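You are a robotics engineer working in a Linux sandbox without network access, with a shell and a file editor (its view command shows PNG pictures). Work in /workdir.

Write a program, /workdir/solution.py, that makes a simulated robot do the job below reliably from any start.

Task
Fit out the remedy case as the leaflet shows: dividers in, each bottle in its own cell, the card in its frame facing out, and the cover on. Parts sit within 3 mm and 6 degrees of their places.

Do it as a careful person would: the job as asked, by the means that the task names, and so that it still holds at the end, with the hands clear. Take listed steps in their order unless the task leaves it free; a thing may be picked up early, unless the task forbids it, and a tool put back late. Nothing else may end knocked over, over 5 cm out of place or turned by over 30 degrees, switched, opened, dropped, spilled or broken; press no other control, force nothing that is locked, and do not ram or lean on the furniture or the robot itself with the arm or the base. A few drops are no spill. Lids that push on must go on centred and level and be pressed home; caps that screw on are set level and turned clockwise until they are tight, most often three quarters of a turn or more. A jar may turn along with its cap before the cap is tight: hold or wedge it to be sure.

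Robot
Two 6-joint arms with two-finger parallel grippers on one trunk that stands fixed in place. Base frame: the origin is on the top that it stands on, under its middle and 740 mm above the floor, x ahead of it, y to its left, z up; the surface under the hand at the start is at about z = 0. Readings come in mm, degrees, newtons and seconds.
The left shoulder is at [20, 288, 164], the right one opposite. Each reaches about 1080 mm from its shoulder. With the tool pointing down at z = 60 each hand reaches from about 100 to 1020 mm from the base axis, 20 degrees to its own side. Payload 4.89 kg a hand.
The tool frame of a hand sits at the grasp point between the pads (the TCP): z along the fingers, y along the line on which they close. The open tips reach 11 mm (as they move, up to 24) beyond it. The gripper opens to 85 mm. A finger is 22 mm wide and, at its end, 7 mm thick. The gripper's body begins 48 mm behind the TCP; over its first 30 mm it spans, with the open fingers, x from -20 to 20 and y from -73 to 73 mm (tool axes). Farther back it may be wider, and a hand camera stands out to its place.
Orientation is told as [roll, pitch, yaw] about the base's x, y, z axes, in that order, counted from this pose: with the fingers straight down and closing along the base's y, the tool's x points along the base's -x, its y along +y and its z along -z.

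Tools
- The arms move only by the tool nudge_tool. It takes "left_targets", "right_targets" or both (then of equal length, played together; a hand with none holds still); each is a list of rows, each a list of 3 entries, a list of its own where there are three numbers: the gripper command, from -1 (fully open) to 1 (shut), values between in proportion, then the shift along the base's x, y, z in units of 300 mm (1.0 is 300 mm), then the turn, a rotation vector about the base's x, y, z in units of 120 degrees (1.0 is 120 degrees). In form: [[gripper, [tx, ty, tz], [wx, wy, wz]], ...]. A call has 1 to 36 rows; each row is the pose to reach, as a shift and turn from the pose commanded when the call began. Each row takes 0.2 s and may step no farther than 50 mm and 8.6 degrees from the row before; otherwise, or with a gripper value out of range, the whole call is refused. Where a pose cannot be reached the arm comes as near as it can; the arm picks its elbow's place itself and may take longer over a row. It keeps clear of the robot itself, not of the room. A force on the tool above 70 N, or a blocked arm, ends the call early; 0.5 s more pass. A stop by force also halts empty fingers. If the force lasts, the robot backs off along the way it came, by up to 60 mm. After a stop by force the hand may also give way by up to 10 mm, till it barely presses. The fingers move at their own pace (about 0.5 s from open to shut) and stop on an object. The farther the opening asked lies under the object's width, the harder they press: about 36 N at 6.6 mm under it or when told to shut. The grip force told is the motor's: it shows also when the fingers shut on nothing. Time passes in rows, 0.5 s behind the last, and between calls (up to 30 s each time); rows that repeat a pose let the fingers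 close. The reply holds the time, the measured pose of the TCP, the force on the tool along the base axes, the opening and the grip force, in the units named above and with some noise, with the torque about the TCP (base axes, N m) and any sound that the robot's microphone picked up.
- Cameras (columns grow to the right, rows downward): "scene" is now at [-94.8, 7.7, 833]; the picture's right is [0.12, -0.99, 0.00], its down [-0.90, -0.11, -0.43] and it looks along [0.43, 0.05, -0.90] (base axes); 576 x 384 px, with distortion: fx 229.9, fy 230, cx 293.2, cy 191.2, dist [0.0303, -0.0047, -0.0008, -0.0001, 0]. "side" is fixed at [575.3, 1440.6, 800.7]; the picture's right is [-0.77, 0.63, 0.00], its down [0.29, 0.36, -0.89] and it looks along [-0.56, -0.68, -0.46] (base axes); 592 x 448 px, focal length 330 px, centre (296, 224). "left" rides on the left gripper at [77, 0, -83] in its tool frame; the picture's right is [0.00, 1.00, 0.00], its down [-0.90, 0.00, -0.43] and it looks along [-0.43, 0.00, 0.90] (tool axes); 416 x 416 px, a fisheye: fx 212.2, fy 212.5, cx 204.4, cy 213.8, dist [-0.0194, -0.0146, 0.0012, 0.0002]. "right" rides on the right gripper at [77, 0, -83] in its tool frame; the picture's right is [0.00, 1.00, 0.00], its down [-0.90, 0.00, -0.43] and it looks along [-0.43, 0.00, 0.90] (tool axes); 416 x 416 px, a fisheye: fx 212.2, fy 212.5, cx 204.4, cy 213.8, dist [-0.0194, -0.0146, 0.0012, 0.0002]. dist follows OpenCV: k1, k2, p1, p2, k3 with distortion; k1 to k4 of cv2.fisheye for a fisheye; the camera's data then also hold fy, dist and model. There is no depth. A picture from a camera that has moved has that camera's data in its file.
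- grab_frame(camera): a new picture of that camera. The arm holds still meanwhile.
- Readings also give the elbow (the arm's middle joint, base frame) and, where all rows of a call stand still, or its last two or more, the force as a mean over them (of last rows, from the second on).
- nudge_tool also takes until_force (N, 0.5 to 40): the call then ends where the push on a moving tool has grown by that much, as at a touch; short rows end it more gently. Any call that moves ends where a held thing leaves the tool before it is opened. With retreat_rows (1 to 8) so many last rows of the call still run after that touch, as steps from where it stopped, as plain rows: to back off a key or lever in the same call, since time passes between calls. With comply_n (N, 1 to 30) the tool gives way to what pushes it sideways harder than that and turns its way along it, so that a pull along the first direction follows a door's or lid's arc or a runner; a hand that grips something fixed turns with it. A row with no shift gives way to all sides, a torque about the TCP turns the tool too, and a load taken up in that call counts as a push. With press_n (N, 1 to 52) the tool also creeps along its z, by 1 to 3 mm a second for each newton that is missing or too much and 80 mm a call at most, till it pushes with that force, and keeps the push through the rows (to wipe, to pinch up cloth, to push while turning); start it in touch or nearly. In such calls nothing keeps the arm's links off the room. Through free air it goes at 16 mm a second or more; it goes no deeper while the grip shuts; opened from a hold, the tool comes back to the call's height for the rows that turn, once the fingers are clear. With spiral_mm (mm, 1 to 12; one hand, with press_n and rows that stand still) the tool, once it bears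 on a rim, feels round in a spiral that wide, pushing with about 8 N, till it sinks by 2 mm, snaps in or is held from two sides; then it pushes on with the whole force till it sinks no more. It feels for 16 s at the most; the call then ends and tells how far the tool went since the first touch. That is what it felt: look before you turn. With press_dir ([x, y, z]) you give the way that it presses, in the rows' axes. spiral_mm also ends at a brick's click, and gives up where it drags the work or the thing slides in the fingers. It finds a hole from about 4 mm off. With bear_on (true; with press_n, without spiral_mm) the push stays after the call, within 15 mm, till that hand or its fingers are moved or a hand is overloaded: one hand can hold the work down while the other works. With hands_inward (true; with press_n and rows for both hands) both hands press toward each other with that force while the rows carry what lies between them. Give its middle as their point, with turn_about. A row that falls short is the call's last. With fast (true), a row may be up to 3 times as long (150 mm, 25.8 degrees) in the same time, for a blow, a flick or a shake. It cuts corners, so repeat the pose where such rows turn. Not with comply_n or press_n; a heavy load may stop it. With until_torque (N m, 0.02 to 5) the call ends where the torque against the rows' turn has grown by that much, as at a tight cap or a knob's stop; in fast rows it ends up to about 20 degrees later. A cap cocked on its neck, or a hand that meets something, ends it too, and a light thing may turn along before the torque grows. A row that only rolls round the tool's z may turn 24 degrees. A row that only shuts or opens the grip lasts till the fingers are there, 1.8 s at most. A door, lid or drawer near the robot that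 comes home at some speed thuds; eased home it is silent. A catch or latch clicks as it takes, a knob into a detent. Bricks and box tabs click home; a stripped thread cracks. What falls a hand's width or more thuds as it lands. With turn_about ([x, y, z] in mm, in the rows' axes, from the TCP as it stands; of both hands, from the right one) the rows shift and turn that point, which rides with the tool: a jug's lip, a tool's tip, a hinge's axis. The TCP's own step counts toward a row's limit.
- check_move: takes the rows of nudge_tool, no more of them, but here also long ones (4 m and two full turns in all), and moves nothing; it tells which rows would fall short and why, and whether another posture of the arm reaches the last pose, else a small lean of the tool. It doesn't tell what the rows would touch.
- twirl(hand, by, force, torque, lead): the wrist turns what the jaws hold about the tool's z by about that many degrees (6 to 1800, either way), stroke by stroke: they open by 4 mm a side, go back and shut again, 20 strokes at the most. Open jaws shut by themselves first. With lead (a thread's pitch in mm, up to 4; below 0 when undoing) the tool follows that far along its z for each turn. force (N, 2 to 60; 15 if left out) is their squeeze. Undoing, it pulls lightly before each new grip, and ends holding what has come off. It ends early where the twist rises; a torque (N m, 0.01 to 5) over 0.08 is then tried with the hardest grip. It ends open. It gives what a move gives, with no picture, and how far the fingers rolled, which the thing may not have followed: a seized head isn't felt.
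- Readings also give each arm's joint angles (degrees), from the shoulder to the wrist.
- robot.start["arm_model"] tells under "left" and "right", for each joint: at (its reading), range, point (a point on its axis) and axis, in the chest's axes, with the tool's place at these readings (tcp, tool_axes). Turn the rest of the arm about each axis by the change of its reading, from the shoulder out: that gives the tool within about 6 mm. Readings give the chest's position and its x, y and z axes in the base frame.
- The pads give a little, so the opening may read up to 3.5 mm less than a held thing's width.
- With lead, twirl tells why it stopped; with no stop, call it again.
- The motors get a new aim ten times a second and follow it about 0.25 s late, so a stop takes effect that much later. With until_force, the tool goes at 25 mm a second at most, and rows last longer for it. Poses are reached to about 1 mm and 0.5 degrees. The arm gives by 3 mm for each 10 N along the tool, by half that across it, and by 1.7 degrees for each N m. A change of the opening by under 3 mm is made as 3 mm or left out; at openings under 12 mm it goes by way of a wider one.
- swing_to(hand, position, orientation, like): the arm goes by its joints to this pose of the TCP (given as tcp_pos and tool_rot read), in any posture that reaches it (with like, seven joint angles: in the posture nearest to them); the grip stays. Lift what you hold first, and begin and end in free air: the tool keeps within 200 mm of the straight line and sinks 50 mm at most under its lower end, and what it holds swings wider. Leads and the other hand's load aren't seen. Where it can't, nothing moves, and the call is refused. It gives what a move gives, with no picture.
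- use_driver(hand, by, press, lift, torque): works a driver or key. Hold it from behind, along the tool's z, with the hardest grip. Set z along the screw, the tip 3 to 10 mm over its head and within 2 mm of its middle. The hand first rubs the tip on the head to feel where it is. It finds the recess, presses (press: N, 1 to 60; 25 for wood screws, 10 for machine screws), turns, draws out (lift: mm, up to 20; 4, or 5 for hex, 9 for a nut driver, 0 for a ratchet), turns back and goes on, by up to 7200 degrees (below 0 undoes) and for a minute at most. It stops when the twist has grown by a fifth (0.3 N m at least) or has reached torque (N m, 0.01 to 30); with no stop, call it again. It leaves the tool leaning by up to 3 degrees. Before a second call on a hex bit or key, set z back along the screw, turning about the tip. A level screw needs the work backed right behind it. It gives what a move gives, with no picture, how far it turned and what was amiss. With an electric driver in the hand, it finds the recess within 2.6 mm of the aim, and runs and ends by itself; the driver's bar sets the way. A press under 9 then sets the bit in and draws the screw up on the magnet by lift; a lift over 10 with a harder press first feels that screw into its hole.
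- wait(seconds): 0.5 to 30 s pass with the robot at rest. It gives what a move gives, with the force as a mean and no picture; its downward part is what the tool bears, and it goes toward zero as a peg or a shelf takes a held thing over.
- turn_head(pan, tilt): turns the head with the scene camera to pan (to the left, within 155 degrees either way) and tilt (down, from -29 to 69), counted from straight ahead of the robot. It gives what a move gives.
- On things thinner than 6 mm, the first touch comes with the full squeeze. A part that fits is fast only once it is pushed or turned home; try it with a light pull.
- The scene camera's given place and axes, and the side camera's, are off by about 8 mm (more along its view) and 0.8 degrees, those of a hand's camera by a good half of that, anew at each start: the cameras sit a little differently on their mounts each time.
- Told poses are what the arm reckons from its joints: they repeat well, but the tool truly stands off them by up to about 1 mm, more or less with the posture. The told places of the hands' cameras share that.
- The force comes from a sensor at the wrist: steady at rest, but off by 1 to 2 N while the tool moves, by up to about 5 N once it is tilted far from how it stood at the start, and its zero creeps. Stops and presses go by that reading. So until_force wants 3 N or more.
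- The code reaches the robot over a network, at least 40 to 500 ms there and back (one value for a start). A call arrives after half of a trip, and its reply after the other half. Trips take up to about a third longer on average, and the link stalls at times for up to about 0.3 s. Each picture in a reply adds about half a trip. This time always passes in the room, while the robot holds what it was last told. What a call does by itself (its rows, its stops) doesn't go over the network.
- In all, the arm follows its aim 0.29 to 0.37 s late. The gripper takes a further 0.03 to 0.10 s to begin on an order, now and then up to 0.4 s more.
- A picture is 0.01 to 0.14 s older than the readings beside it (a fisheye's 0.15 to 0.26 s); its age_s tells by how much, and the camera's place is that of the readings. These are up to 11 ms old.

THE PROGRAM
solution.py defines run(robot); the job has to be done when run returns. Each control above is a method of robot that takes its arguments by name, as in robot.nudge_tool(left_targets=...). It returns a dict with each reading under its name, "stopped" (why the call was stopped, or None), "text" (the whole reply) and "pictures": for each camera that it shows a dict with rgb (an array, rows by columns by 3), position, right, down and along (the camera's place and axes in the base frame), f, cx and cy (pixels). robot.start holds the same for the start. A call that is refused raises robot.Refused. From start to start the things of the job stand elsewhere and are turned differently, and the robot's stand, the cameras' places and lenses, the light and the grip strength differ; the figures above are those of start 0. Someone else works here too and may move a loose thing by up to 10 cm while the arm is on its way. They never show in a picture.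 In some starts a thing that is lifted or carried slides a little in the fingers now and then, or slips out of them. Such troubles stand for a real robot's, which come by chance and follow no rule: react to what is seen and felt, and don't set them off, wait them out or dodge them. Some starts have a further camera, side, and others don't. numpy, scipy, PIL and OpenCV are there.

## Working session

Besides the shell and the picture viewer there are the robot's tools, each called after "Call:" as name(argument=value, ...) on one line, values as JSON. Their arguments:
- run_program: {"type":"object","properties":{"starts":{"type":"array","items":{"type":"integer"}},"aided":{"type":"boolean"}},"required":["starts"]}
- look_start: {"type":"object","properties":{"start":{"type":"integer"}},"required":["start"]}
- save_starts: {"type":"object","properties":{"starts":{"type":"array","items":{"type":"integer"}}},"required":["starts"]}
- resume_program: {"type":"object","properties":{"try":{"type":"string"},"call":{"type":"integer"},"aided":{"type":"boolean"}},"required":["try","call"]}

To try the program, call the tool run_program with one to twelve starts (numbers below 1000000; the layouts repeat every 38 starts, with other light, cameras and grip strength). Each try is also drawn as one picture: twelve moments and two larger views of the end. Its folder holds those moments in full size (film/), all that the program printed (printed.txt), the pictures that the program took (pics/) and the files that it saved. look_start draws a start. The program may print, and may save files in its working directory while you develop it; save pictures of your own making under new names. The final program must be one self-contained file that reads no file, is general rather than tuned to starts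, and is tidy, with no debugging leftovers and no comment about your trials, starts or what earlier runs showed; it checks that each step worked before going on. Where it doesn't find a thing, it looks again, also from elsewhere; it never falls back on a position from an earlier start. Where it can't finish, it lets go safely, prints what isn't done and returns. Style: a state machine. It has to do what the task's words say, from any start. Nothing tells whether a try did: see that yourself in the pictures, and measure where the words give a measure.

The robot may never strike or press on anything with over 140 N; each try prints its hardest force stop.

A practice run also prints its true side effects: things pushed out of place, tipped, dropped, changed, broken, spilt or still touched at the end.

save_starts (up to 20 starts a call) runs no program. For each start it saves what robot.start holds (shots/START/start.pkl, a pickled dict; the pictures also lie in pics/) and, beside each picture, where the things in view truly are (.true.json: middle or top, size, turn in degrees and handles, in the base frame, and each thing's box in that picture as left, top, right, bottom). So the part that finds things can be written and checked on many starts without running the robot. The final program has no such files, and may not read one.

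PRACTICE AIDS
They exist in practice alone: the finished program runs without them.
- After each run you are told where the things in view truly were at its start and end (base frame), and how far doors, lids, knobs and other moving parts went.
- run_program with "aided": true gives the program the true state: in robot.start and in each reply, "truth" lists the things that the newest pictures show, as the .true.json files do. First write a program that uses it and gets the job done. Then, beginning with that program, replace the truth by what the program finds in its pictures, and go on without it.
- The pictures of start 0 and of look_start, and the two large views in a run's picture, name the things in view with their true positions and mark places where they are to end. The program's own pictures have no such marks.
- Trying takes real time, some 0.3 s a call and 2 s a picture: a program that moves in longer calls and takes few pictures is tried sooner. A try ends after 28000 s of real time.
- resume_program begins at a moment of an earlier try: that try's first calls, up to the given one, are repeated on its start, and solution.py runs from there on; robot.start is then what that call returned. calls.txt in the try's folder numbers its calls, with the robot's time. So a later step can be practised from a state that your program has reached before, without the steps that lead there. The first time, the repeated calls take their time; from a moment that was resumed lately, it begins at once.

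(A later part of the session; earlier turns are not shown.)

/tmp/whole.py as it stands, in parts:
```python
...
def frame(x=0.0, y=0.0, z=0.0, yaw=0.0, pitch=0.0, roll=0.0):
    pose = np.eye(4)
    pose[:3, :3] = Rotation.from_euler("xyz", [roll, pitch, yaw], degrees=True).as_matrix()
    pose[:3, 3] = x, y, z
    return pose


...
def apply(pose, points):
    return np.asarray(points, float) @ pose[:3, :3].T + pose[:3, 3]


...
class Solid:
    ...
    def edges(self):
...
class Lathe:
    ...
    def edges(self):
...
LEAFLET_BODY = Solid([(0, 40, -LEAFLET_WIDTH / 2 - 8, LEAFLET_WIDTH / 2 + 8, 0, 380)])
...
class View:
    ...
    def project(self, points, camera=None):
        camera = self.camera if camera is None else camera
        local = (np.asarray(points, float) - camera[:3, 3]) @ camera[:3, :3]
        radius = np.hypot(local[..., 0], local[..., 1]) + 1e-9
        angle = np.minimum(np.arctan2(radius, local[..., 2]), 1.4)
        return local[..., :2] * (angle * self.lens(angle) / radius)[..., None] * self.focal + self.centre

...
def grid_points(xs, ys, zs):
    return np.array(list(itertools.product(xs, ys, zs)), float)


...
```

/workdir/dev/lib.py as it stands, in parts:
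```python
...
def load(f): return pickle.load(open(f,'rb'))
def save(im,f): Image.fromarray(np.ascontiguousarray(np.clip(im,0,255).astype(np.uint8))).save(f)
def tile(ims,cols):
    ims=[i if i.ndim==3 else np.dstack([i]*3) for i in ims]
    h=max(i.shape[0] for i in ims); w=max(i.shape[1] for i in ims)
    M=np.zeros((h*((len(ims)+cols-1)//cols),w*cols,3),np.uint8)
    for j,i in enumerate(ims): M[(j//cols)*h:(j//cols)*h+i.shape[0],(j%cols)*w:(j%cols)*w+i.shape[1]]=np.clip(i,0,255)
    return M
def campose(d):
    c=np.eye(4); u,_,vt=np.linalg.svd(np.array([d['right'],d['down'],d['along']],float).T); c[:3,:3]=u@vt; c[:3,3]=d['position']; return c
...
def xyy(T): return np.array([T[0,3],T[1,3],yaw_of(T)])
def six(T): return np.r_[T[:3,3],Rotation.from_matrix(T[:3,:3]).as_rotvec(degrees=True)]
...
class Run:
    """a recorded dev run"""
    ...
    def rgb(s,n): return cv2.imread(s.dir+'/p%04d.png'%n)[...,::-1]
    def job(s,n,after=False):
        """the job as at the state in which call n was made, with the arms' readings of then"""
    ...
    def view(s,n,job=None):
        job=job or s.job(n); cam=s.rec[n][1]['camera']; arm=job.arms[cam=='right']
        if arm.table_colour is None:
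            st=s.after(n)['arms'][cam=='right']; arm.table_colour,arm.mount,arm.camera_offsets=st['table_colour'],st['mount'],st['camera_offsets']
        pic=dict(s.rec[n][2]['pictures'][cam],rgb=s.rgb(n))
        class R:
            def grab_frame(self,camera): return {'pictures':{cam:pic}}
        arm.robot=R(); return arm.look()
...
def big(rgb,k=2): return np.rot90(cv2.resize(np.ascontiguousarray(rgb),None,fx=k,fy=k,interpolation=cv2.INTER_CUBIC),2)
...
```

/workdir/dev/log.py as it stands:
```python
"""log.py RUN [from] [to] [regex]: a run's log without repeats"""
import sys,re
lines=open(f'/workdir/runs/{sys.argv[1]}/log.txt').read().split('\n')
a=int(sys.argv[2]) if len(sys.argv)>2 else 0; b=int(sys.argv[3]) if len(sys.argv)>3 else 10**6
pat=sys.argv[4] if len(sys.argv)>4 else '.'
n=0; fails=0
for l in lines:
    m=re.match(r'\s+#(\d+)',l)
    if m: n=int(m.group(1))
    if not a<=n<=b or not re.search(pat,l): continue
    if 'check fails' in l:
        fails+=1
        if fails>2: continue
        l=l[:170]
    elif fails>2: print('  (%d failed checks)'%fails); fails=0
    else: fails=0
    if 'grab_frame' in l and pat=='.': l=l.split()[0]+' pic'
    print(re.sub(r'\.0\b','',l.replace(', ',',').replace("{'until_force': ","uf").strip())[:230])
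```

```bash
cd /workdir; python3 dev/log.py 021_start31 0 40; echo =====; python3 dev/log.py 021_start21 360 375; ls runs/021_start31 runs/021_start31/film
```

```text
SURVEY
#2 3s r rows 12  pos [452.9,-296.3,599.4] rot [0.2,0.1,-1.3] F [0,-0.3,-0.6] T [0.03,0.03,-0.01] w 85.3
#4 6s l rows 11  pos [330.2,329.6,329.6] rot [-0.1,10.1,0.1] F [0.1,0.1,0] T [0,0.02,0.01] w 85.3
#5 pic
#7 9s l rows 7  pos [470.4,329.8,299.8] rot [0,0.2,0.1] F [-0.8,-0.4,-0.5] T [0.02,-0.12,0] w 85.3
#8 pic
#10 12s l rows 9  pos [470.2,109.7,300.2] rot [0,0.2,0.1] F [-0.2,0.4,0.1] T [-0.07,0,0] w 85.3
#11 pic
#13 14s l rows 7  pos [329.6,110.2,330.1] rot [-0.1,9.9,-0.4] F [-0.4,-0.1,0.3] T [0.05,-0.08,-0.02] w 85.3
#14 pic
#16 18s l rows 12  pos [449.3,285.6,600.2] rot [0,-0.2,0] F [-0.5,0.1,-0.1] T [-0.02,-0.06,-0.02] w 85.3
#18 21s r rows 11  pos [329.6,-280.3,330.3] rot [-0.2,9.9,-0.1] F [-0.2,0.6,0.5] T [-0.1,-0.03,0.03] w 85.3
#19 pic
#21 23s r rows 7  pos [470.3,-279.9,300] rot [-0.1,0.1,-0.1] F [-0.4,0.4,-0.5] T [-0.08,-0.04,0] w 85.3
#22 pic
#24 26s r rows 8  pos [469.5,-79.9,299.8] rot [-0.2,0.1,-0.1] F [-0.2,-0.6,-0.5] T [0.08,-0.02,-0.01] w 85.3
#25 pic
#27 28s r rows 7  pos [330.4,-80.5,330.2] rot [0.1,9.7,-0.1] F [0.1,0.2,-0.5] T [-0.05,0.04,0] w 85.3
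#28 pic
fit survey q 0.22 n 3092 at [572.1,227,0,0,0,0.2] moved [1.7,1.9,0,0,0,0.2]
fit survey q 0.23 n 2498 at [631.6,197.7,0,0,0,89.1] moved [0.1,-1.1,0,0,0,-0.9]
fit survey q 0.21 n 2956 at [574.1,233.2,0,0,0,176.8] moved [-0.8,-5.6,0,0,0,-0.2]
cpu 7.5
FINISH
#30 39s r rows 13  pos [450.2,-286.1,600.1] rot [-0.2,0,-0.1] F [0,0.9,-0.3] T [-0.13,0.02,-0.02] w 85.3
=====
#360 pic
fit see_case q 0.68 n 489 at [288.1,27.9,0,0,0,-91.9] moved [0.3,0.4,0,0,0,0.2]
INSERT yellow pill bottle
#361 661s r rows 2  pos [243.5,7.1,208.7] rot [0,-0.1,43.1] F [0.9,-0.2,0.1] T [0.05,0.13,0] w 26.9
#362 668s r rows 35 uf3.5} pos [243.2,8,86.7] rot [0,-0.1,43.1] F [0.4,0.4,0.8] T [-0.07,0.06,0.01] w 26.9 STOP stopped in row 32 (right hand): the force on the tool changed by as much as was asked; the commanded pose now lies on 
RELEASE yellow pill bottle
#363 670s r rows 3  pos [243.2,8,86.6] rot [0,-0.1,43.1] F [0.4,0,1] T [0,0.06,0.03] w 38.4
#364 672s r rows 5  pos [243,7.5,160.1] rot [0,-0.1,43.1] F [0.5,-0.2,-0.5] T [0.04,0.07,0.01] w 38.4
CHECK yellow pill bottle
#365 pic
fit see_case q 0.77 n 541 at [287.8,28,0,0,0,-92] moved [-0.1,-0.3,0,0,0,-0.1]
fit offset_in_case q 0.94 n 54 at [242.4,7.8,8,0,0,-92] moved [-1,0.2,0,0,0,0]
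CHOOSE
APPROACH red pill bottle
#366 check fails: right hand would fall short: row 12 (row 12: the arm would meet the robot's body; short by 38 mm and 0 degrees; another posture of the arm reaches
#369 681s r rows 36  pos [234,-814.1,435] rot [0,0.3,-86.9] F [0.6,0.1,0.6] T [0.01,0.1,-0.01] w 38.4
#370 687s r rows 23  pos [-281.9,-650.3,600.2] rot [0.3,0.3,-165.2] F [0.4,0,0.7] T [0.03,0.05,0.01] w 38.4
#372 695s l rows 36  pos [596.7,689.4,366.1] rot [-0.1,0.1,37.9] F [0.4,0.8,0.9] T [-0.1,0.04,0.01] w 16.8
#373 698s l rows 35  pos [709.7,277.5,304.3] rot [-0.8,-3,-3.1] F [-2.3,0.4,2.8] T [-0.01,-0.34,0.04] w 16.8 STOP stopped in row 14 (left hand): the force on the tool passed its limit at 70 N (the readings are from after the stop)
#375 704s l rows 13  pos [449.9,286.7,600.3] rot [0.1,0.8,-0.3] F [0.9,0.1,0.2] T [-0.02,0.11,0] w 16.8
runs/021_start31:
calls.txt
film
film.png
log.txt
p0005.png
p0008.png
p0011.png
p0014.png
p0019.png
p0022.png
p0025.png
p0028.png
pics
printed.txt
rec.pkl
solution.py

runs/021_start31/film:
00_0s.png
01_6s.png
02_6s.png
03_12s.png
04_18s.png
05_18s.png
06_23s.png
07_23s.png
08_28s.png
09_36s.png
10_36s.png
11_39s.png
```

```bash
cd /workdir; python3 dev/log.py 021_start21 372 392; cat > dev/t35.py <<'E'
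from lib import *
r=Run('021_start21'); j=r.job(373)
print('leaflet',six(j.scene.leaflet)); print(j.part.name, xyy(j.part.pose)); print([ (t['name'],t['centre'],t.get('size')) for t in r.rec[0][2].get('truth',[])][:30])
print(r.rec[373][2]['text'][:1500])
E
cd dev; python3 t35.py
```

```text
#372 695s l rows 36  pos [596.7,689.4,366.1] rot [-0.1,0.1,37.9] F [0.4,0.8,0.9] T [-0.1,0.04,0.01] w 16.8
#373 698s l rows 35  pos [709.7,277.5,304.3] rot [-0.8,-3,-3.1] F [-2.3,0.4,2.8] T [-0.01,-0.34,0.04] w 16.8 STOP stopped in row 14 (left hand): the force on the tool passed its limit at 70 N (the readings are from after the stop)
#375 704s l rows 13  pos [449.9,286.7,600.3] rot [0.1,0.8,-0.3] F [0.9,0.1,0.2] T [-0.02,0.11,0] w 16.8
#376 check fails: right hand would fall short: row 15 (row 15: the arm would meet the robot's body; short by 22 mm and 0 degrees; another posture of the arm reaches
#379 713s r rows 36  pos [212.5,-334.2,160.3] rot [-0.1,17,15] F [0.5,0.3,-0.1] T [-0.01,0.06,0.01] w 38.4
#380 714s r rows 1  pos [212.6,-334.2,160.3] rot [0,17,14.9] F [0.6,0.3,0.4] T [0,0.06,0] w 38.4
#381 715s r rows 3  pos [212.7,-334.2,160.3] rot [0.4,17.3,15] F [0.5,0.1,0.6] T [0.01,0.04,-0.01] w 42.3
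#382 pic
fit see_bottle q 0.65 n 64 at [208.4,-335.1,0,0,0,0] moved [0.6,-0.1,0,0,0,0]
GRASP red pill bottle
#383 717s r rows 4  pos [213.2,-333.8,102.3] rot [0.1,17.3,14.9] F [-0.1,0.4,0.2] T [-0.02,-0.03,0.01] w 42.3
#384 719s r rows 6 uf6} pos [213,-333.7,80.3] rot [0,17.2,14.9] F [0,0.2,0.2] T [0,0,0.02] w 42.3
#385 720s r rows 3  pos [213.1,-333.7,80.4] rot [0,17.2,14.9] F [-0.1,0.4,0.8] T [-0.02,-0.05,0.02] w 26.9
#386 pic
fit see_hold q 0.58 n 70 at [208.3,-335,0,-0,0.2,14.9] moved [0.2,-0,0,0,0,-0]
CARRY red pill bottle
#387 722s r rows 3  pos [212.9,-333.6,120.3] rot [0,17.2,14.9] F [0.7,-0.5,-1.1] T [0.1,0.11,-0.03] w 26.9
#389 727s r rows 20  pos [237.8,-33,210.3] rot [0.3,16.9,133.1] F [1.4,-0.7,0.7] T [0.16,0.23,0.01] w 26.9
#390 pic
fit see_case q 0.80 n 481 at [288.5,28.4,0,0,0,-92.2] moved [-0.4,0.8,0,0,0,-0.2]
INSERT red pill bottle
#391 729s r rows 2  pos [238.4,-32.3,210.1] rot [0.4,16.9,133.1] F [1.1,-1.1,0.7] T [0.22,0.2,0.03] w 26.9
#392 736s r rows 35 uf3.5} pos [239.1,-32.5,88.2] rot [-0.2,16.9,132.4] F [1.7,-0.5,1.3] T [0.07,0.22,0.01] w 26.9 STOP stopped in row 33 (right hand): the force on the tool changed by as much as was asked; the commanded pose now 
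RELEASE red pill bottle
leaflet [592.  35.   0.   0.  28.   0.]
red pill bottle [ 207.82 -334.98   -0.  ]
[('walnut remedy case', [291.0, 25.0, 24.0], [192.0, 156.0, 48.0]), ('long divider', [329.0, 288.0, 22.0], [179.0, 4.0, 32.0]), ('long divider', [363.0, 278.0, 22.0], [179.0, 4.0, 32.0]), ('short divider', [225.0, 319.0, 22.0], [135.0, 4.0, 32.0]), ('short divider', [260.0, 309.0, 22.0], [135.0, 4.0, 32.0]), ('short divider', [294.0, 298.0, 22.0], [135.0, 4.0, 32.0]), ('yarrow dropper bottle', [186.0, -118.0, 52.0], [34.0, 34.0, 103.0]), ('arnica dropper bottle', [370.0, -246.0, 52.0], [34.0, 34.0, 103.0]), ('valerian dropper bottle', [493.0, -250.0, 52.0], [34.0, 34.0, 103.0]), ('nettle dropper bottle', [280.0, -134.0, 52.0], [34.0, 34.0, 103.0]), ('sage spray bottle', [357.0, -359.0, 47.0], [32.0, 32.0, 93.0]), ('chamomile spray bottle', [453.0, 223.0, 47.0], [32.0, 32.0, 93.0]), ('hawthorn spray bottle', [125.0, -127.0, 47.0], [32.0, 32.0, 93.0]), ('juniper spray bottle', [249.0, -232.0, 47.0], [32.0, 32.0, 93.0]), ('skullcap pill bottle', [436.0, -148.0, 35.0], [35.0, 35.0, 70.0]), ('fennel pill bottle', [250.0, 185.0, 35.0], [35.0, 35.0, 70.0])]
time_s: 698.3
left_tcp_pos: [709.7, 277.5, 304.3]
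left_tool_rot: [-0.8, -3.0, -3.1]
left_contact_force: [-2.3, 0.4, 2.8]
left_wrist_torque: [-0.01, -0.34, 0.04]
left_grip_width: 16.8
left_grip_force: 0.1
left_joint angles: [0.4, 20.3, 0.0, 72.9, 96.1, 89.1, -2.6]
left_elbow: [206.8, 412.0, 563.0]
right_tcp_pos: [-282.1, -650.4, 600.1]
right_tool_rot: [0.3, 0.3, -165.2]
right_contact_force: [0.5, -0.7, 0.2]
right_wrist_torque: [0.11, 0.07, 0.01]
right_grip_width: 38.4
right_grip_force: 0.0
right_joint angles: [-165.1, -1.1, 0.0, 50.7, 49.3, 89.7, 0.0]
right_elbow: [69.0, -425.1, 588.8]
left joints allow a turn about the tool's z of: [170.0, -170.0]
chest position: [0.0, -0.2, 164.1]
chest axes: [[1.0, -0.0003, 0.0], [0.0003, 1.0, 0.0], [0.0, 0.0, 1.0]]
stops so far: 1, the hardest at 70 N
stopped in row 14 (left hand): the force on the tool passed its limit at 70 N (the readings are from after the stop); the commanded pose is now the measured one
```

View /workdir/runs/021_start21/film.png

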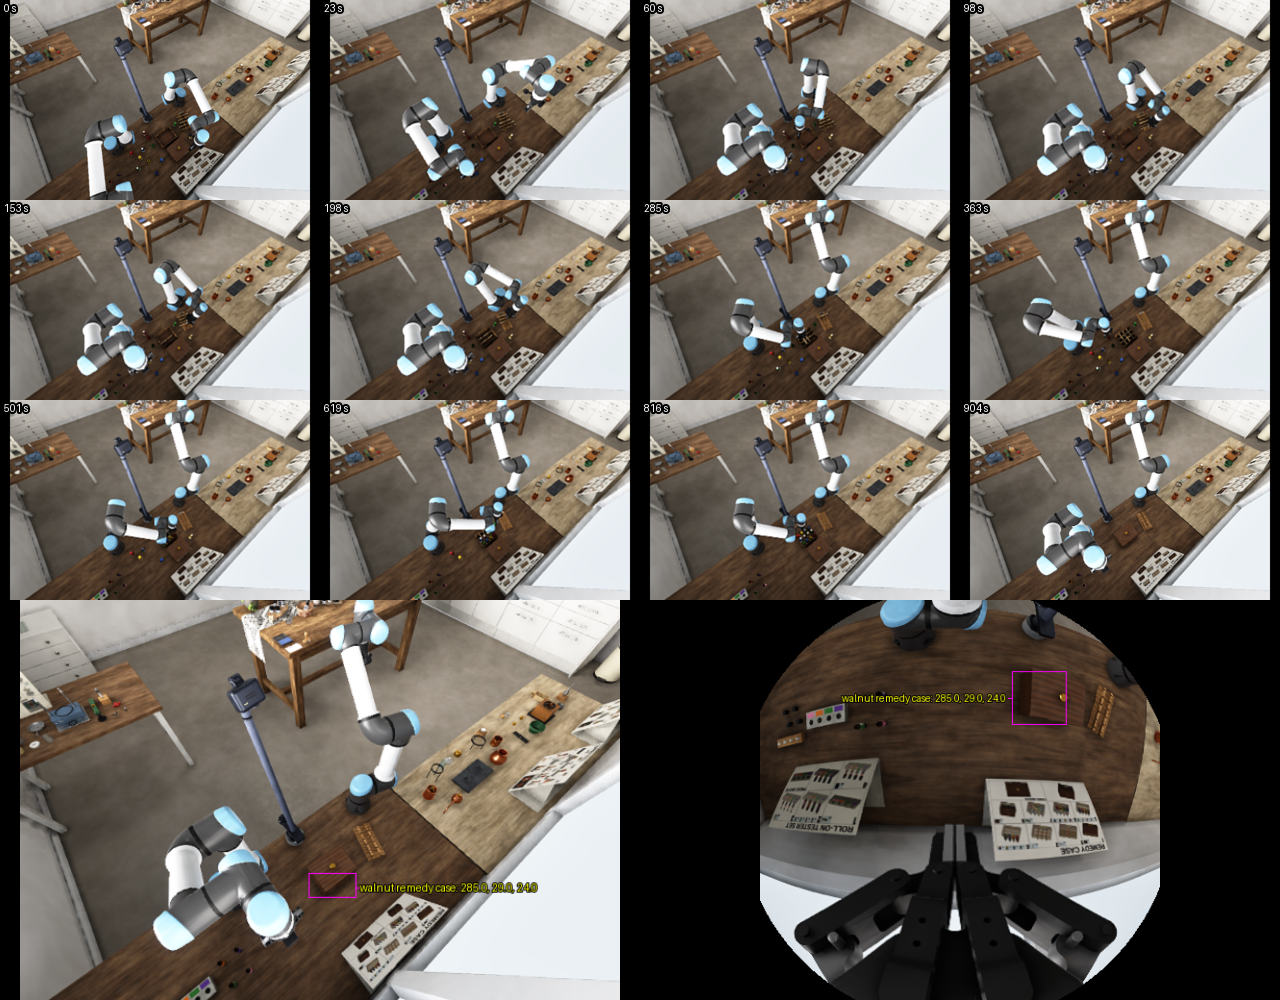

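```bash
cd /workdir/dev; cat > t35.py <<'E'
from lib import *
r=Run('021_start21'); j=r.job(373)
rows=r.rec[373][1]['left_targets']; p0=np.array(r.rec[372][2]['left_tcp_pos'])
for i,row in enumerate(rows):
    if 8<i<24: print(i+1,p0+300*np.array(row[1]),120*np.array(row[2]))
ns=[i for i,x in enumerate(r.rec) if x[0]=='grab_frame'][:8]
ims=[]
j=r.job(80)
for n in (ns[1],ns[2]):
    v=r.view(n,r.job(n,True)); im=cv2.resize(v.rgb,None,fx=2,fy=2).astype(np.uint8)
    for p in v.project(apply(j.scene.leaflet,LEAFLET_BODY.edges[0])): cv2.circle(im,tuple(np.round(p*2).astype(int)),1,(255,0,255),-1)
    for x in (700,750,800,850):
        for p in v.project(grid_points([x],range(-300,600,10),[0])): cv2.circle(im,tuple(np.round(p*2).astype(int)),1,(0,255,255),-1)
    ims.append(np.rot90(im,2))
save(tile(ims,2),'/workdir/v/wall.png')
E
python3 t35.py; ls /workdir/shots/21/pics
```

```text
10 [709.37 335.53 299.43] [  0.01  -0.   -36.37]
11 [709.75 296.18 292.76] [  0.01  -0.   -40.01]
12 [705.29 256.44 286.09] [  0.01  -0.   -43.65]
13 [700.83 216.7  279.43] [  0.01  -0.   -47.28]
14 [691.46 177.17 272.76] [  0.01  -0.01 -50.92]
15 [682.09 137.64 266.09] [  0.01  -0.01 -54.56]
16 [667.79  98.93 259.43] [  0.01  -0.01 -58.2 ]
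17 [653.49  60.22 252.76] [  0.01  -0.01 -61.83]
18 [634.33  22.96 246.09] [  0.01  -0.01 -65.47]
19 [615.18 -14.31 239.42] [  0.01  -0.01 -69.11]
20 [591.3  -49.52 232.76] [  0.01  -0.01 -72.75]
21 [567.43 -84.73 226.09] [  0.01  -0.01 -76.38]
22 [ 539.07 -117.29  219.42] [  0.01  -0.01 -80.02]
23 [ 510.71 -149.84  212.76] [  0.01  -0.01 -83.66]
24 [ 478.16 -179.17  206.09] [  0.01  -0.01 -87.29]
000_left.json
000_left.png
000_left.true.json
000_right.json
000_right.png
000_right.true.json
000_scene.json
000_scene.png
000_scene.true.json
000_side.json
000_side.png
000_side.true.json
```

View /workdir/v/wall.png

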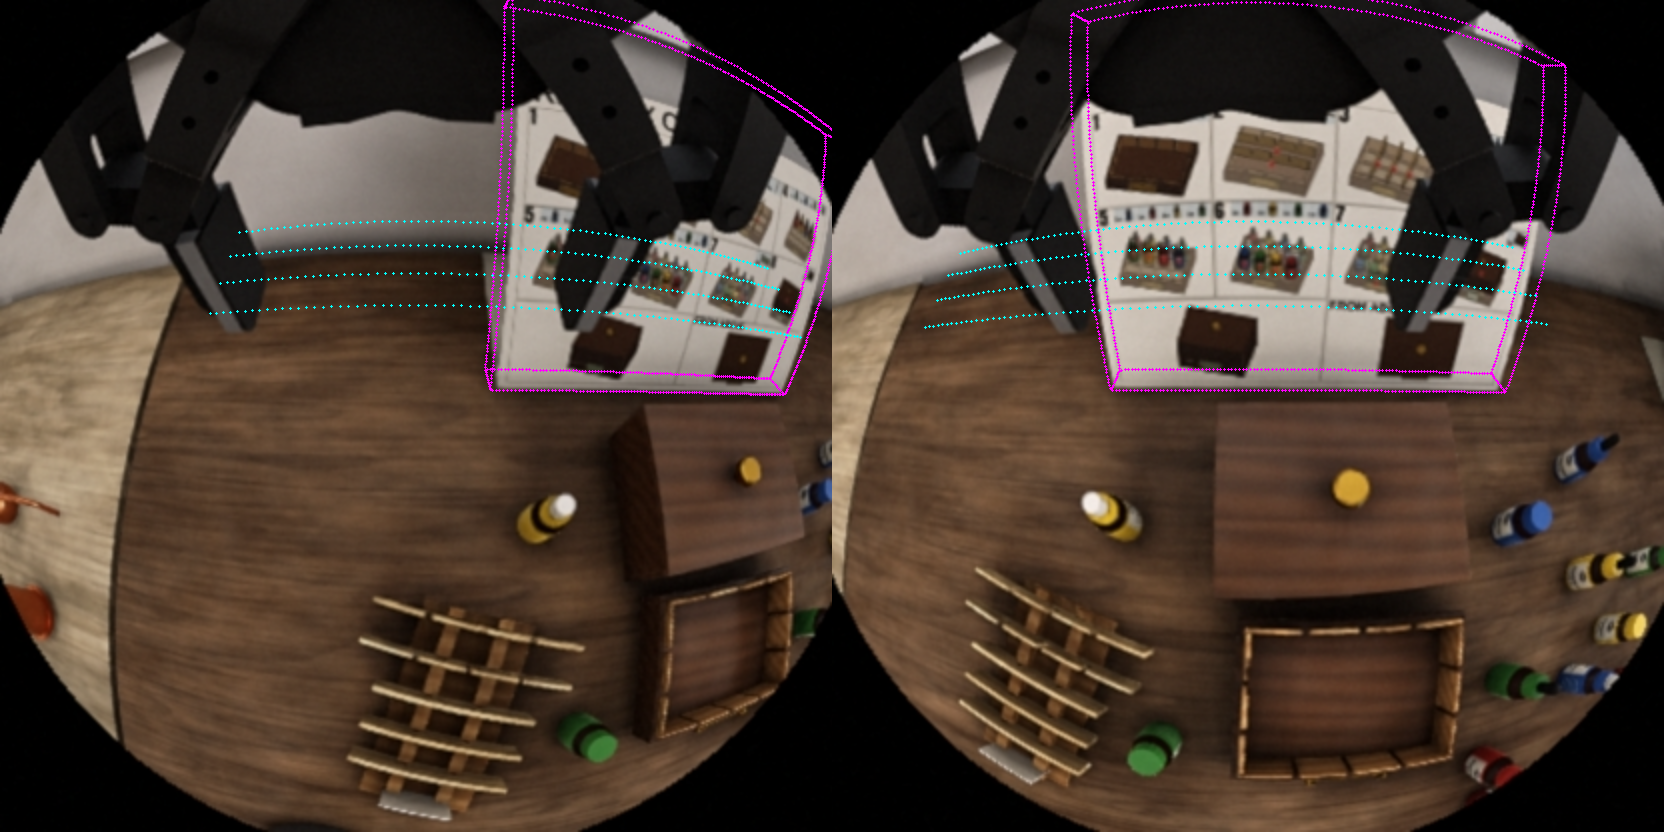

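```bash
cd /workdir/dev; cat > t35.py <<'E'
from lib import *
ims=[]
for s in (21,3,34):
    r=Run(f'021_start{s}'); j=r.job(80); L=j.scene.leaflet; print(six(L))
    st=load(f'/workdir/shots/{s}/start.pkl')
    for c in ('side','scene'):
        if c not in st['pictures']: continue
        p=st['pictures'][c]; cam=campose(p); k=5
        def proj(P):
            l=(P-cam[:3,3])@cam[:3,:3]; u=l[:,:2]/l[:,2:]
            if 'dist' in p: r2=(u**2).sum(1,keepdims=True); u=u*(1+p['dist'][0]*r2+p['dist'][1]*r2**2)
            return u*p['f']+[p['cx'],p['cy']]
        im=cv2.resize(np.array(p['rgb']),None,fx=k,fy=k,interpolation=cv2.INTER_CUBIC); allp=[]
        for lean,col in ((28,(255,0,255)),(20,(0,255,255)),(12,(0,255,0))):
            P=apply(frame(*L[:3,3],pitch=lean),grid_points([0],[-213,213],range(0,381,20)))
            for q in proj(P): cv2.circle(im,tuple(np.round((q+.5)*k).astype(int)),2,col,-1); allp.append(q)
        a=np.maximum((np.min(allp,0)-12)*k,0).astype(int); b=((np.max(allp,0)+12)*k).astype(int)
        ims.append(im[a[1]:b[1],a[0]:b[0]][:700,:800])
save(tile(ims,2),'/workdir/v/wall.png')
E
python3 t35.py
```

```text
[592.  35.   0.   0.  28.   0.]
[584. 140.   0.   0.  28.   0.]
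[592.  35.   0.   0.  28.   0.]
```

View /workdir/v/wall.png

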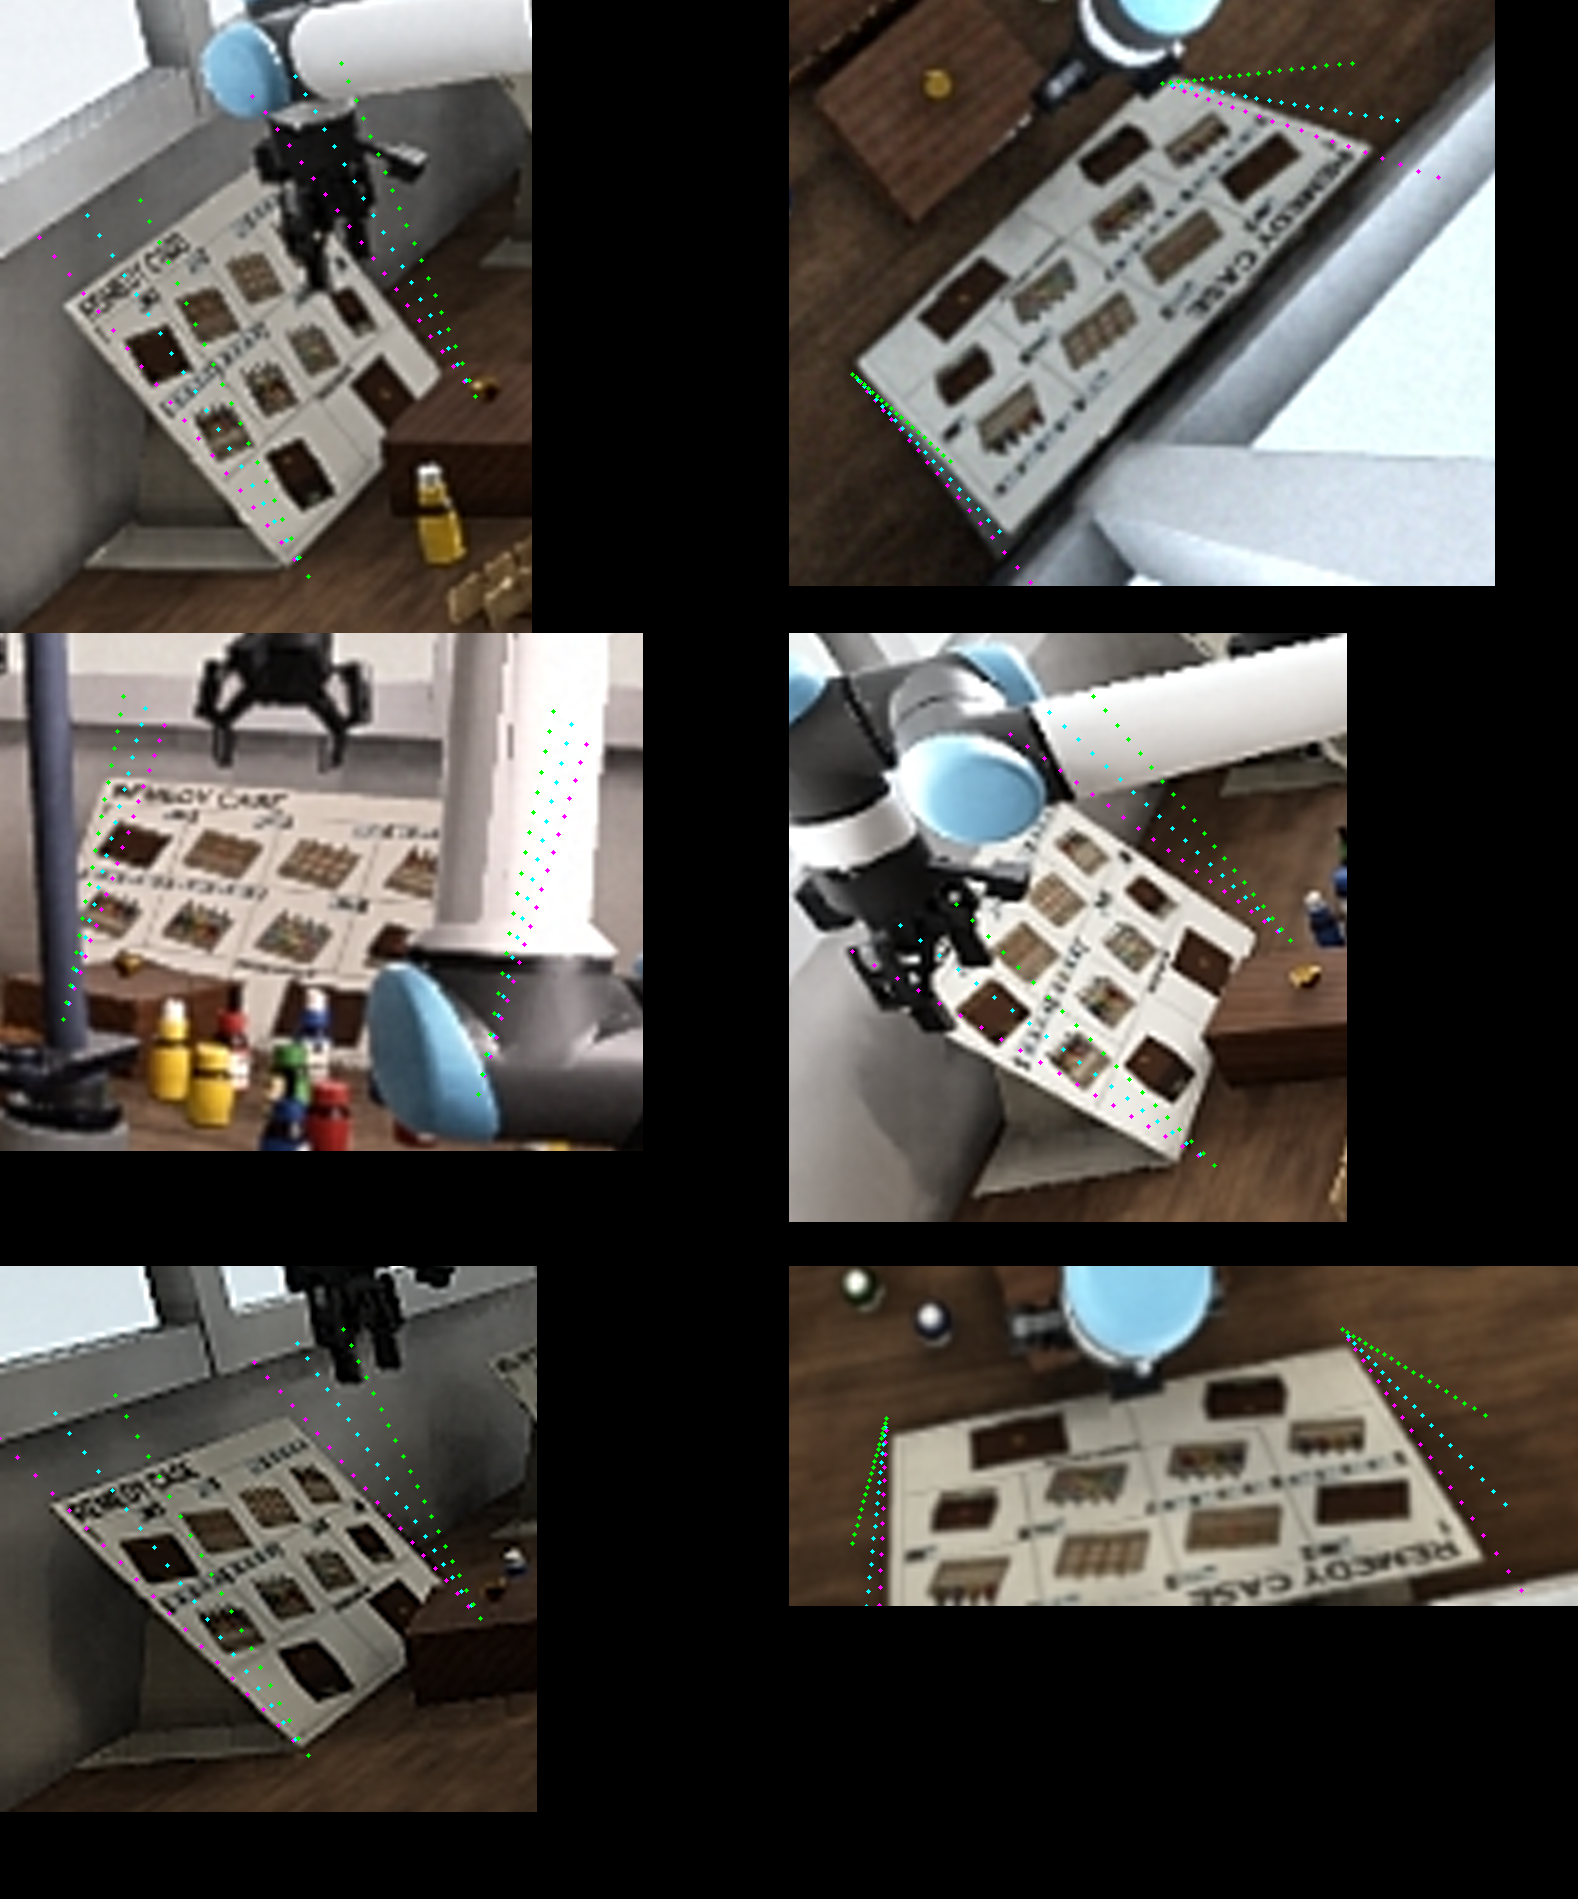

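```bash
cd /workdir/dev; cat > t35.py <<'E'
from lib import *
r=Run('021_start31')
ns=[i for i,x in enumerate(r.rec) if x[0]=='grab_frame'][:8]
save(tile([big(r.rgb(n),1) for n in ns],4),'/workdir/v/s31.png')
print([(t['name'],t['centre'],t['yaw']) for t in r.rec[0][2]['truth']][:6])
import glob
for f in sorted(glob.glob('/workdir/runs/02[01]_*')):
    r=Run(f.split('/')[-1]); st=pickle.loads(r.states[-1][2]); print(f[-11:],st['scene']['leaflet'][:2,3],end='; ')
E
python3 t35.py; cd ..; python3 dev/log.py 021_start2 431 480
```

```text
[('walnut remedy case', [207.0, 78.0, 24.0], 85.0), ('long divider', [296.0, 364.0, 22.0], -68.0), ('long divider', [330.0, 377.0, 22.0], -68.0), ('short divider', [196.0, 324.0, 22.0], -68.0), ('short divider', [229.0, 338.0, 22.0], -68.0), ('short divider', [263.0, 351.0, 22.0], -68.0)]
020_start15 [544. -10.]; 020_start17 [592. 110.]; 020_start18 [584. -25.]; 020_start19 [592.  50.]; 020_start21 [592.  35.]; 020_start25 [576.  95.]; 020_start26 [592.  35.]; 020_start27 [536.  35.]; 020_start28 [584. 110.]; 020_start29 [536.  35.]; 020_start30 [592. 155.]; 020_start32 [592.  35.]; 021_start18 [584. -25.]; 021_start19 [592.  50.]; /021_start2 [576. 140.]; 021_start21 [592.  35.]; /021_start3 [584. 140.]; 021_start30 [592. 155.]; 021_start31 [496.  80.]; 021_start34 [592.  35.]; 021_start35 [592.  50.]; 021_start36 [488. -85.]; 021_start37 [600. -10.]; /021_start8 [592.  65.]; #431 pic
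fit see_case q 0.70 n 482 at [317.9,157.1,0,0,0,-87.5] moved [0.3,0.4,0,0,0,-0.2]
fit offset_in_case q 0.64 n 61 at [276.5,88.7,8,0,0,-87.5] moved [-0.2,0.3,0,0,0,-0]
CHOOSE
INSPECT card
#433 914s r rows 16  pos [269.6,192.2,190.7] rot [-0.1,0.3,143.4] F [-0.3,-0.3,-0.3] T [0.05,-0.04,0.01] w 38
#434 pic
#436 921s r rows 27  pos [366.7,121.7,189.8] rot [-0.1,0.1,-36.3] F [0,-0.1,0.1] T [-0.01,0.01,-0.02] w 38
#437 pic
fit see_case q 0.79 n 1507 at [318.2,157.1,0,0,0,-87.5] moved [0,0.3,0,0,0,0]
fit offset_in_case q 0.45 n 136 at [359.8,225.4,8,0,0,-87.5] moved [-1.9,0.6,0,0,0,-0]
fit offset_in_case q 0.68 n 120 at [361.6,181.3,8,0,0,-87.5] moved [-0,-1,0,0,0,-0]
fit offset_in_case q 0.70 n 116 at [363.9,136.5,8,0,0,-87.5] moved [-0,-0.1,0,0,0,-0]
fit offset_in_case q 0.67 n 129 at [365.2,93.4,8,0,0,-87.5] moved [1.3,0.5,0,0,0,-0]
fit offset_in_case q 0.69 n 126 at [315.6,223.8,8,0,0,-87.5] moved [-0.8,0.4,0,0,0,-0]
fit offset_in_case q 0.67 n 100 at [316.5,178.6,8,0,0,-87.5] moved [0.4,-0.7,0,0,0,-0]
fit offset_in_case q 0.59 n 97 at [319.2,134,8,0,0,-87.5] moved [-0.3,-0.1,0,0,0,-0]
fit offset_in_case q 0.68 n 125 at [321.3,91.5,8,0,0,-87.5] moved [0.5,-0.3,0,0,0,-0]
fit offset_in_case q 0.70 n 113 at [271.1,221.7,8,0,0,-87.5] moved [-0.6,-0.2,0,0,0,-0]
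fit offset_in_case q 0.54 n 106 at [273.5,176.9,8,0,0,-87.5] moved [0.3,0.3,0,0,0,-0]
fit offset_in_case q 0.52 n 109 at [274.4,132.5,8,0,0,-87.5] moved [1.3,0,0,0,0,-0]
fit offset_in_case q 0.56 n 121 at [276.4,88.4,8,0,0,-87.5] moved [1.5,0.1,0,0,0,-0]
CHOOSE
APPROACH card
#439 930s r rows 22  pos [176.3,337.1,160.4] rot [0.2,-10,103.6] F [0.3,-0.5,0.5] T [0.05,0.03,0.02] w 38
#440 932s r rows 3  pos [176.4,337,159.9] rot [0.2,-10,103.6] F [0.7,-0.4,0.6] T [0.04,0.08,0.02] w 16
#441 pic
fit see_rack q 0.87 n 44 at [281.1,364,0,0,0,-75.6] moved [2.1,0,0,0,0,0.6]
fit see_part q 0.87 n 44 at [176.5,337,6,0,0,-75.6] moved [0,0,0,0,0,-0]
GRASP card
#442 935s r rows 5  pos [177.5,334.3,81.3] rot [0.2,-10,104.7] F [-0.1,-0.5,-0.2] T [0.06,0.01,0.01] w 16
#443 937s r rows 6 uf6} pos [177.3,334.1,56.5] rot [0.2,-10,104.7] F [0.4,-0.2,0.4] T [0,0.06,0] w 16
#444 939s r rows 3  pos [177.4,334.2,56.6] rot [0.2,-10,104.2] F [1,-0.2,0.1] T [0.04,0.06,0.01] w 1.6
#445 pic
fit see_hold q 0.56 n 62 at [176.1,337.8,6,-0.2,0,-75.7] moved [-0.8,-0.2,0,-0,0,0.1]
CARRY card
#446 941s r rows 3  pos [177.2,334.3,96.3] rot [0.2,-10,104.2] F [-0.2,-0.2,-0.3] T [0.04,-0.01,-0.01] w 1.6
#448 944s r rows 9  pos [240.2,149.8,180.5] rot [0.1,-10,92.5] F [0.2,0.1,-0.3] T [-0.03,0.03,0] w 1.6
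#449 pic
fit see_case q 0.83 n 514 at [318,157.4,0,0,0,-87.3] moved [-0.3,-0.1,0,0,0,0.2]
INSERT card
#451 947s r rows 3  pos [247.4,149.8,112.3] rot [0.1,-10,92.5] F [0.1,-0.5,0.3] T [0.01,0.04,0.01] w 1.6
#452 952s r rows 24 uf3} pos [247.7,150.3,90.4] rot [0.1,-10,92.5] F [0.3,-0.2,0.9] T [0.04,0.05,0.02] w 1.6 STOP stopped in row 18 (right hand): the force on the tool changed by as much as was asked; the commanded pose now lies o
#453 954s r rows 4  pos [240.5,149.7,103.5] rot [0.1,-10,92.5] F [0.3,0,-0.4] T [0,0.07,0.01] w 1.6
#454 pic
fit see_hold q 0.53 n 63 at [240,153,53.1,0,0,-87.3] moved [0.5,-0,0,0,0,0.2]
fit see_case q 0.80 n 343 at [317.9,157.5,0,0,0,-87.4] moved [-0.1,-0.1,0,0,0,-0.1]
#455 956s r rows 3  pos [240.1,151.1,89.6] rot [0.1,-10,92.5] F [0.1,-0.2,-0.1] T [0.01,0.03,0] w 1.6
#456 958s r rows 10 uf3} pos [240,151,86.6] rot [0.1,-10,92.5] F [-0.2,0,0.2] T [-0.01,-0.02,-0.01] w 1.6 STOP stopped in row 6 (right hand): the force on the tool changed by as much as was asked; the commanded pose now lies on th
#457 960s r rows 3  pos [239.1,150.6,89.1] rot [0.1,-10,92.5] F [0.2,-0.3,0.3] T [0.04,0.03,0] w 1.6
#458 962s r rows 9 uf3} pos [239.2,150.6,86.9] rot [0.1,-10,92.5] F [0.1,-0.5,1] T [0.02,0.03,0] w 1.6 STOP stopped in row 5 (right hand): the force on the tool changed by as much as was asked; the commanded pose now lies on the r
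#459 964s r rows 3  pos [241,150.7,89.2] rot [0.1,-10,92] F [0.2,0,0] T [-0.02,0.02,0.01] w 1.6
#460 966s r rows 9 uf3} pos [241,150.6,86.4] rot [0.1,-10,92] F [0.1,0.3,1.1] T [-0.01,0.02,0.01] w 1.6 STOP stopped in row 6 (right hand): the force on the tool changed by as much as was asked; the commanded pose now lies on the 
#461 967s r rows 3  pos [240,152.4,89.2] rot [0.1,-10,92.5] F [0.4,-0.7,0] T [0.09,0.05,0] w 1.6
#462 969s r rows 9 uf3} pos [240.1,152.4,86.6] rot [0.1,-10,92.5] F [0.3,0,0.9] T [0.02,0.03,0] w 1.6 STOP stopped in row 6 (right hand): the force on the tool changed by as much as was asked; the commanded pose now lies on the ro
#463 971s r rows 3  pos [239.9,149.3,88.9] rot [0.1,-10,92.5] F [0.3,-0.1,-0.3] T [0.02,0.07,-0.01] w 1.6
#464 973s r rows 9 uf3} pos [240,149.3,86.7] rot [0.1,-10,92.5] F [0,-0.2,0.4] T [0.01,0,-0.02] w 1.6 STOP stopped in row 5 (right hand): the force on the tool changed by as much as was asked; the commanded pose now lies on the ro
#465 974s r rows 3  pos [239.3,151.8,89.8] rot [0.1,-10,92] F [0.2,-0.4,-0.3] T [0.06,0.02,0] w 1.6
#466 976s r rows 10 uf3} pos [239.3,151.6,86.6] rot [0.1,-10,92] F [0.2,-0.1,0.1] T [0,0.04,0] w 1.6 STOP stopped in row 5 (right hand): the force on the tool changed by as much as was asked; the commanded pose now lies on the row
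#467 978s r rows 3  pos [240.3,152.4,89.1] rot [0.1,-10,92.5] F [0.2,-0.1,-0.3] T [0.02,0.03,-0.01] w 1.6
#468 980s r rows 9 uf3} pos [240.3,152.6,86.5] rot [0.1,-10,92.5] F [0.1,-0.1,0.7] T [-0.01,0.02,-0.01] w 1.6 STOP stopped in row 5 (right hand): the force on the tool changed by as much as was asked; the commanded pose now lies o
#469 982s r rows 3  pos [240.1,149.2,89.3] rot [0.1,-10,92] F [0.2,0.2,0] T [-0.04,0.03,0] w 1.6
#470 984s r rows 9 uf3} pos [240.1,149.2,86.5] rot [0.1,-10.1,92] F [0.3,0.1,1.2] T [0.03,0.03,0] w 1.6 STOP stopped in row 6 (right hand): the force on the tool changed by as much as was asked; the commanded pose now lies on the 
#471 986s r rows 3  pos [240,149.1,89.7] rot [0.1,-10,92.5] F [0.2,-0.2,-0.3] T [0.02,0.04,0] w 1.6
#472 988s r rows 10 uf3} pos [240.9,149.5,86.6] rot [0.1,-10.1,92.5] F [0.2,0,1] T [0.03,0.04,0.01] w 1.6 STOP stopped in row 6 (right hand): the force on the tool changed by as much as was asked; the commanded pose now lies on th
#473 989s r rows 3  pos [239.1,150.7,89.3] rot [0.1,-10,92.5] F [0.3,-0.3,-0.1] T [0.03,0.04,0] w 1.6
#474 991s r rows 9 uf3} pos [238.9,150.7,86.4] rot [0.1,-10.1,92.4] F [0.2,-0.1,0.3] T [0.05,0.02,0] w 1.6 STOP stopped in row 6 (right hand): the force on the tool changed by as much as was asked; the commanded pose now lies on t
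#475 993s r rows 3  pos [240.6,151.1,89.3] rot [-0.2,-9.6,92.4] F [0,-0.4,0.2] T [0.04,0.02,-0.01] w 1.6
#476 995s r rows 9 uf3} pos [240.8,151.2,86.8] rot [-0.2,-9.7,92.4] F [-0.2,-0.1,0.9] T [0.03,-0.02,0] w 1.6 STOP stopped in row 6 (right hand): the force on the tool changed by as much as was asked; the commanded pose now lies on
#477 997s r rows 3  pos [239.8,152.9,89.3] rot [0,-10.1,92.3] F [0.1,0,-0.3] T [0,0.02,-0.02] w 1.6
#478 999s r rows 9 uf3} pos [239.8,152.8,86.4] rot [0,-10.1,92.3] F [0.4,-0.2,0.7] T [0.03,0.04,0] w 1.6 STOP stopped in row 5 (right hand): the force on the tool changed by as much as was asked; the commanded pose now lies on the
#479 1000s r rows 3  pos [240.1,148.3,89.1] rot [0.5,-9.9,92.3] F [0,-0.3,0.1] T [0.04,0.04,0] w 1.6
#480 1003s r rows 9 uf3} pos [240.1,148.2,85.3] rot [0.5,-9.8,92.2] F [0.5,-0.7,0.1] T [0.02,0.01,0.01] w 1.6 STOP stopped in row 7 (right hand): the force on the tool changed by as much as was asked; the commanded pose now lies o
```

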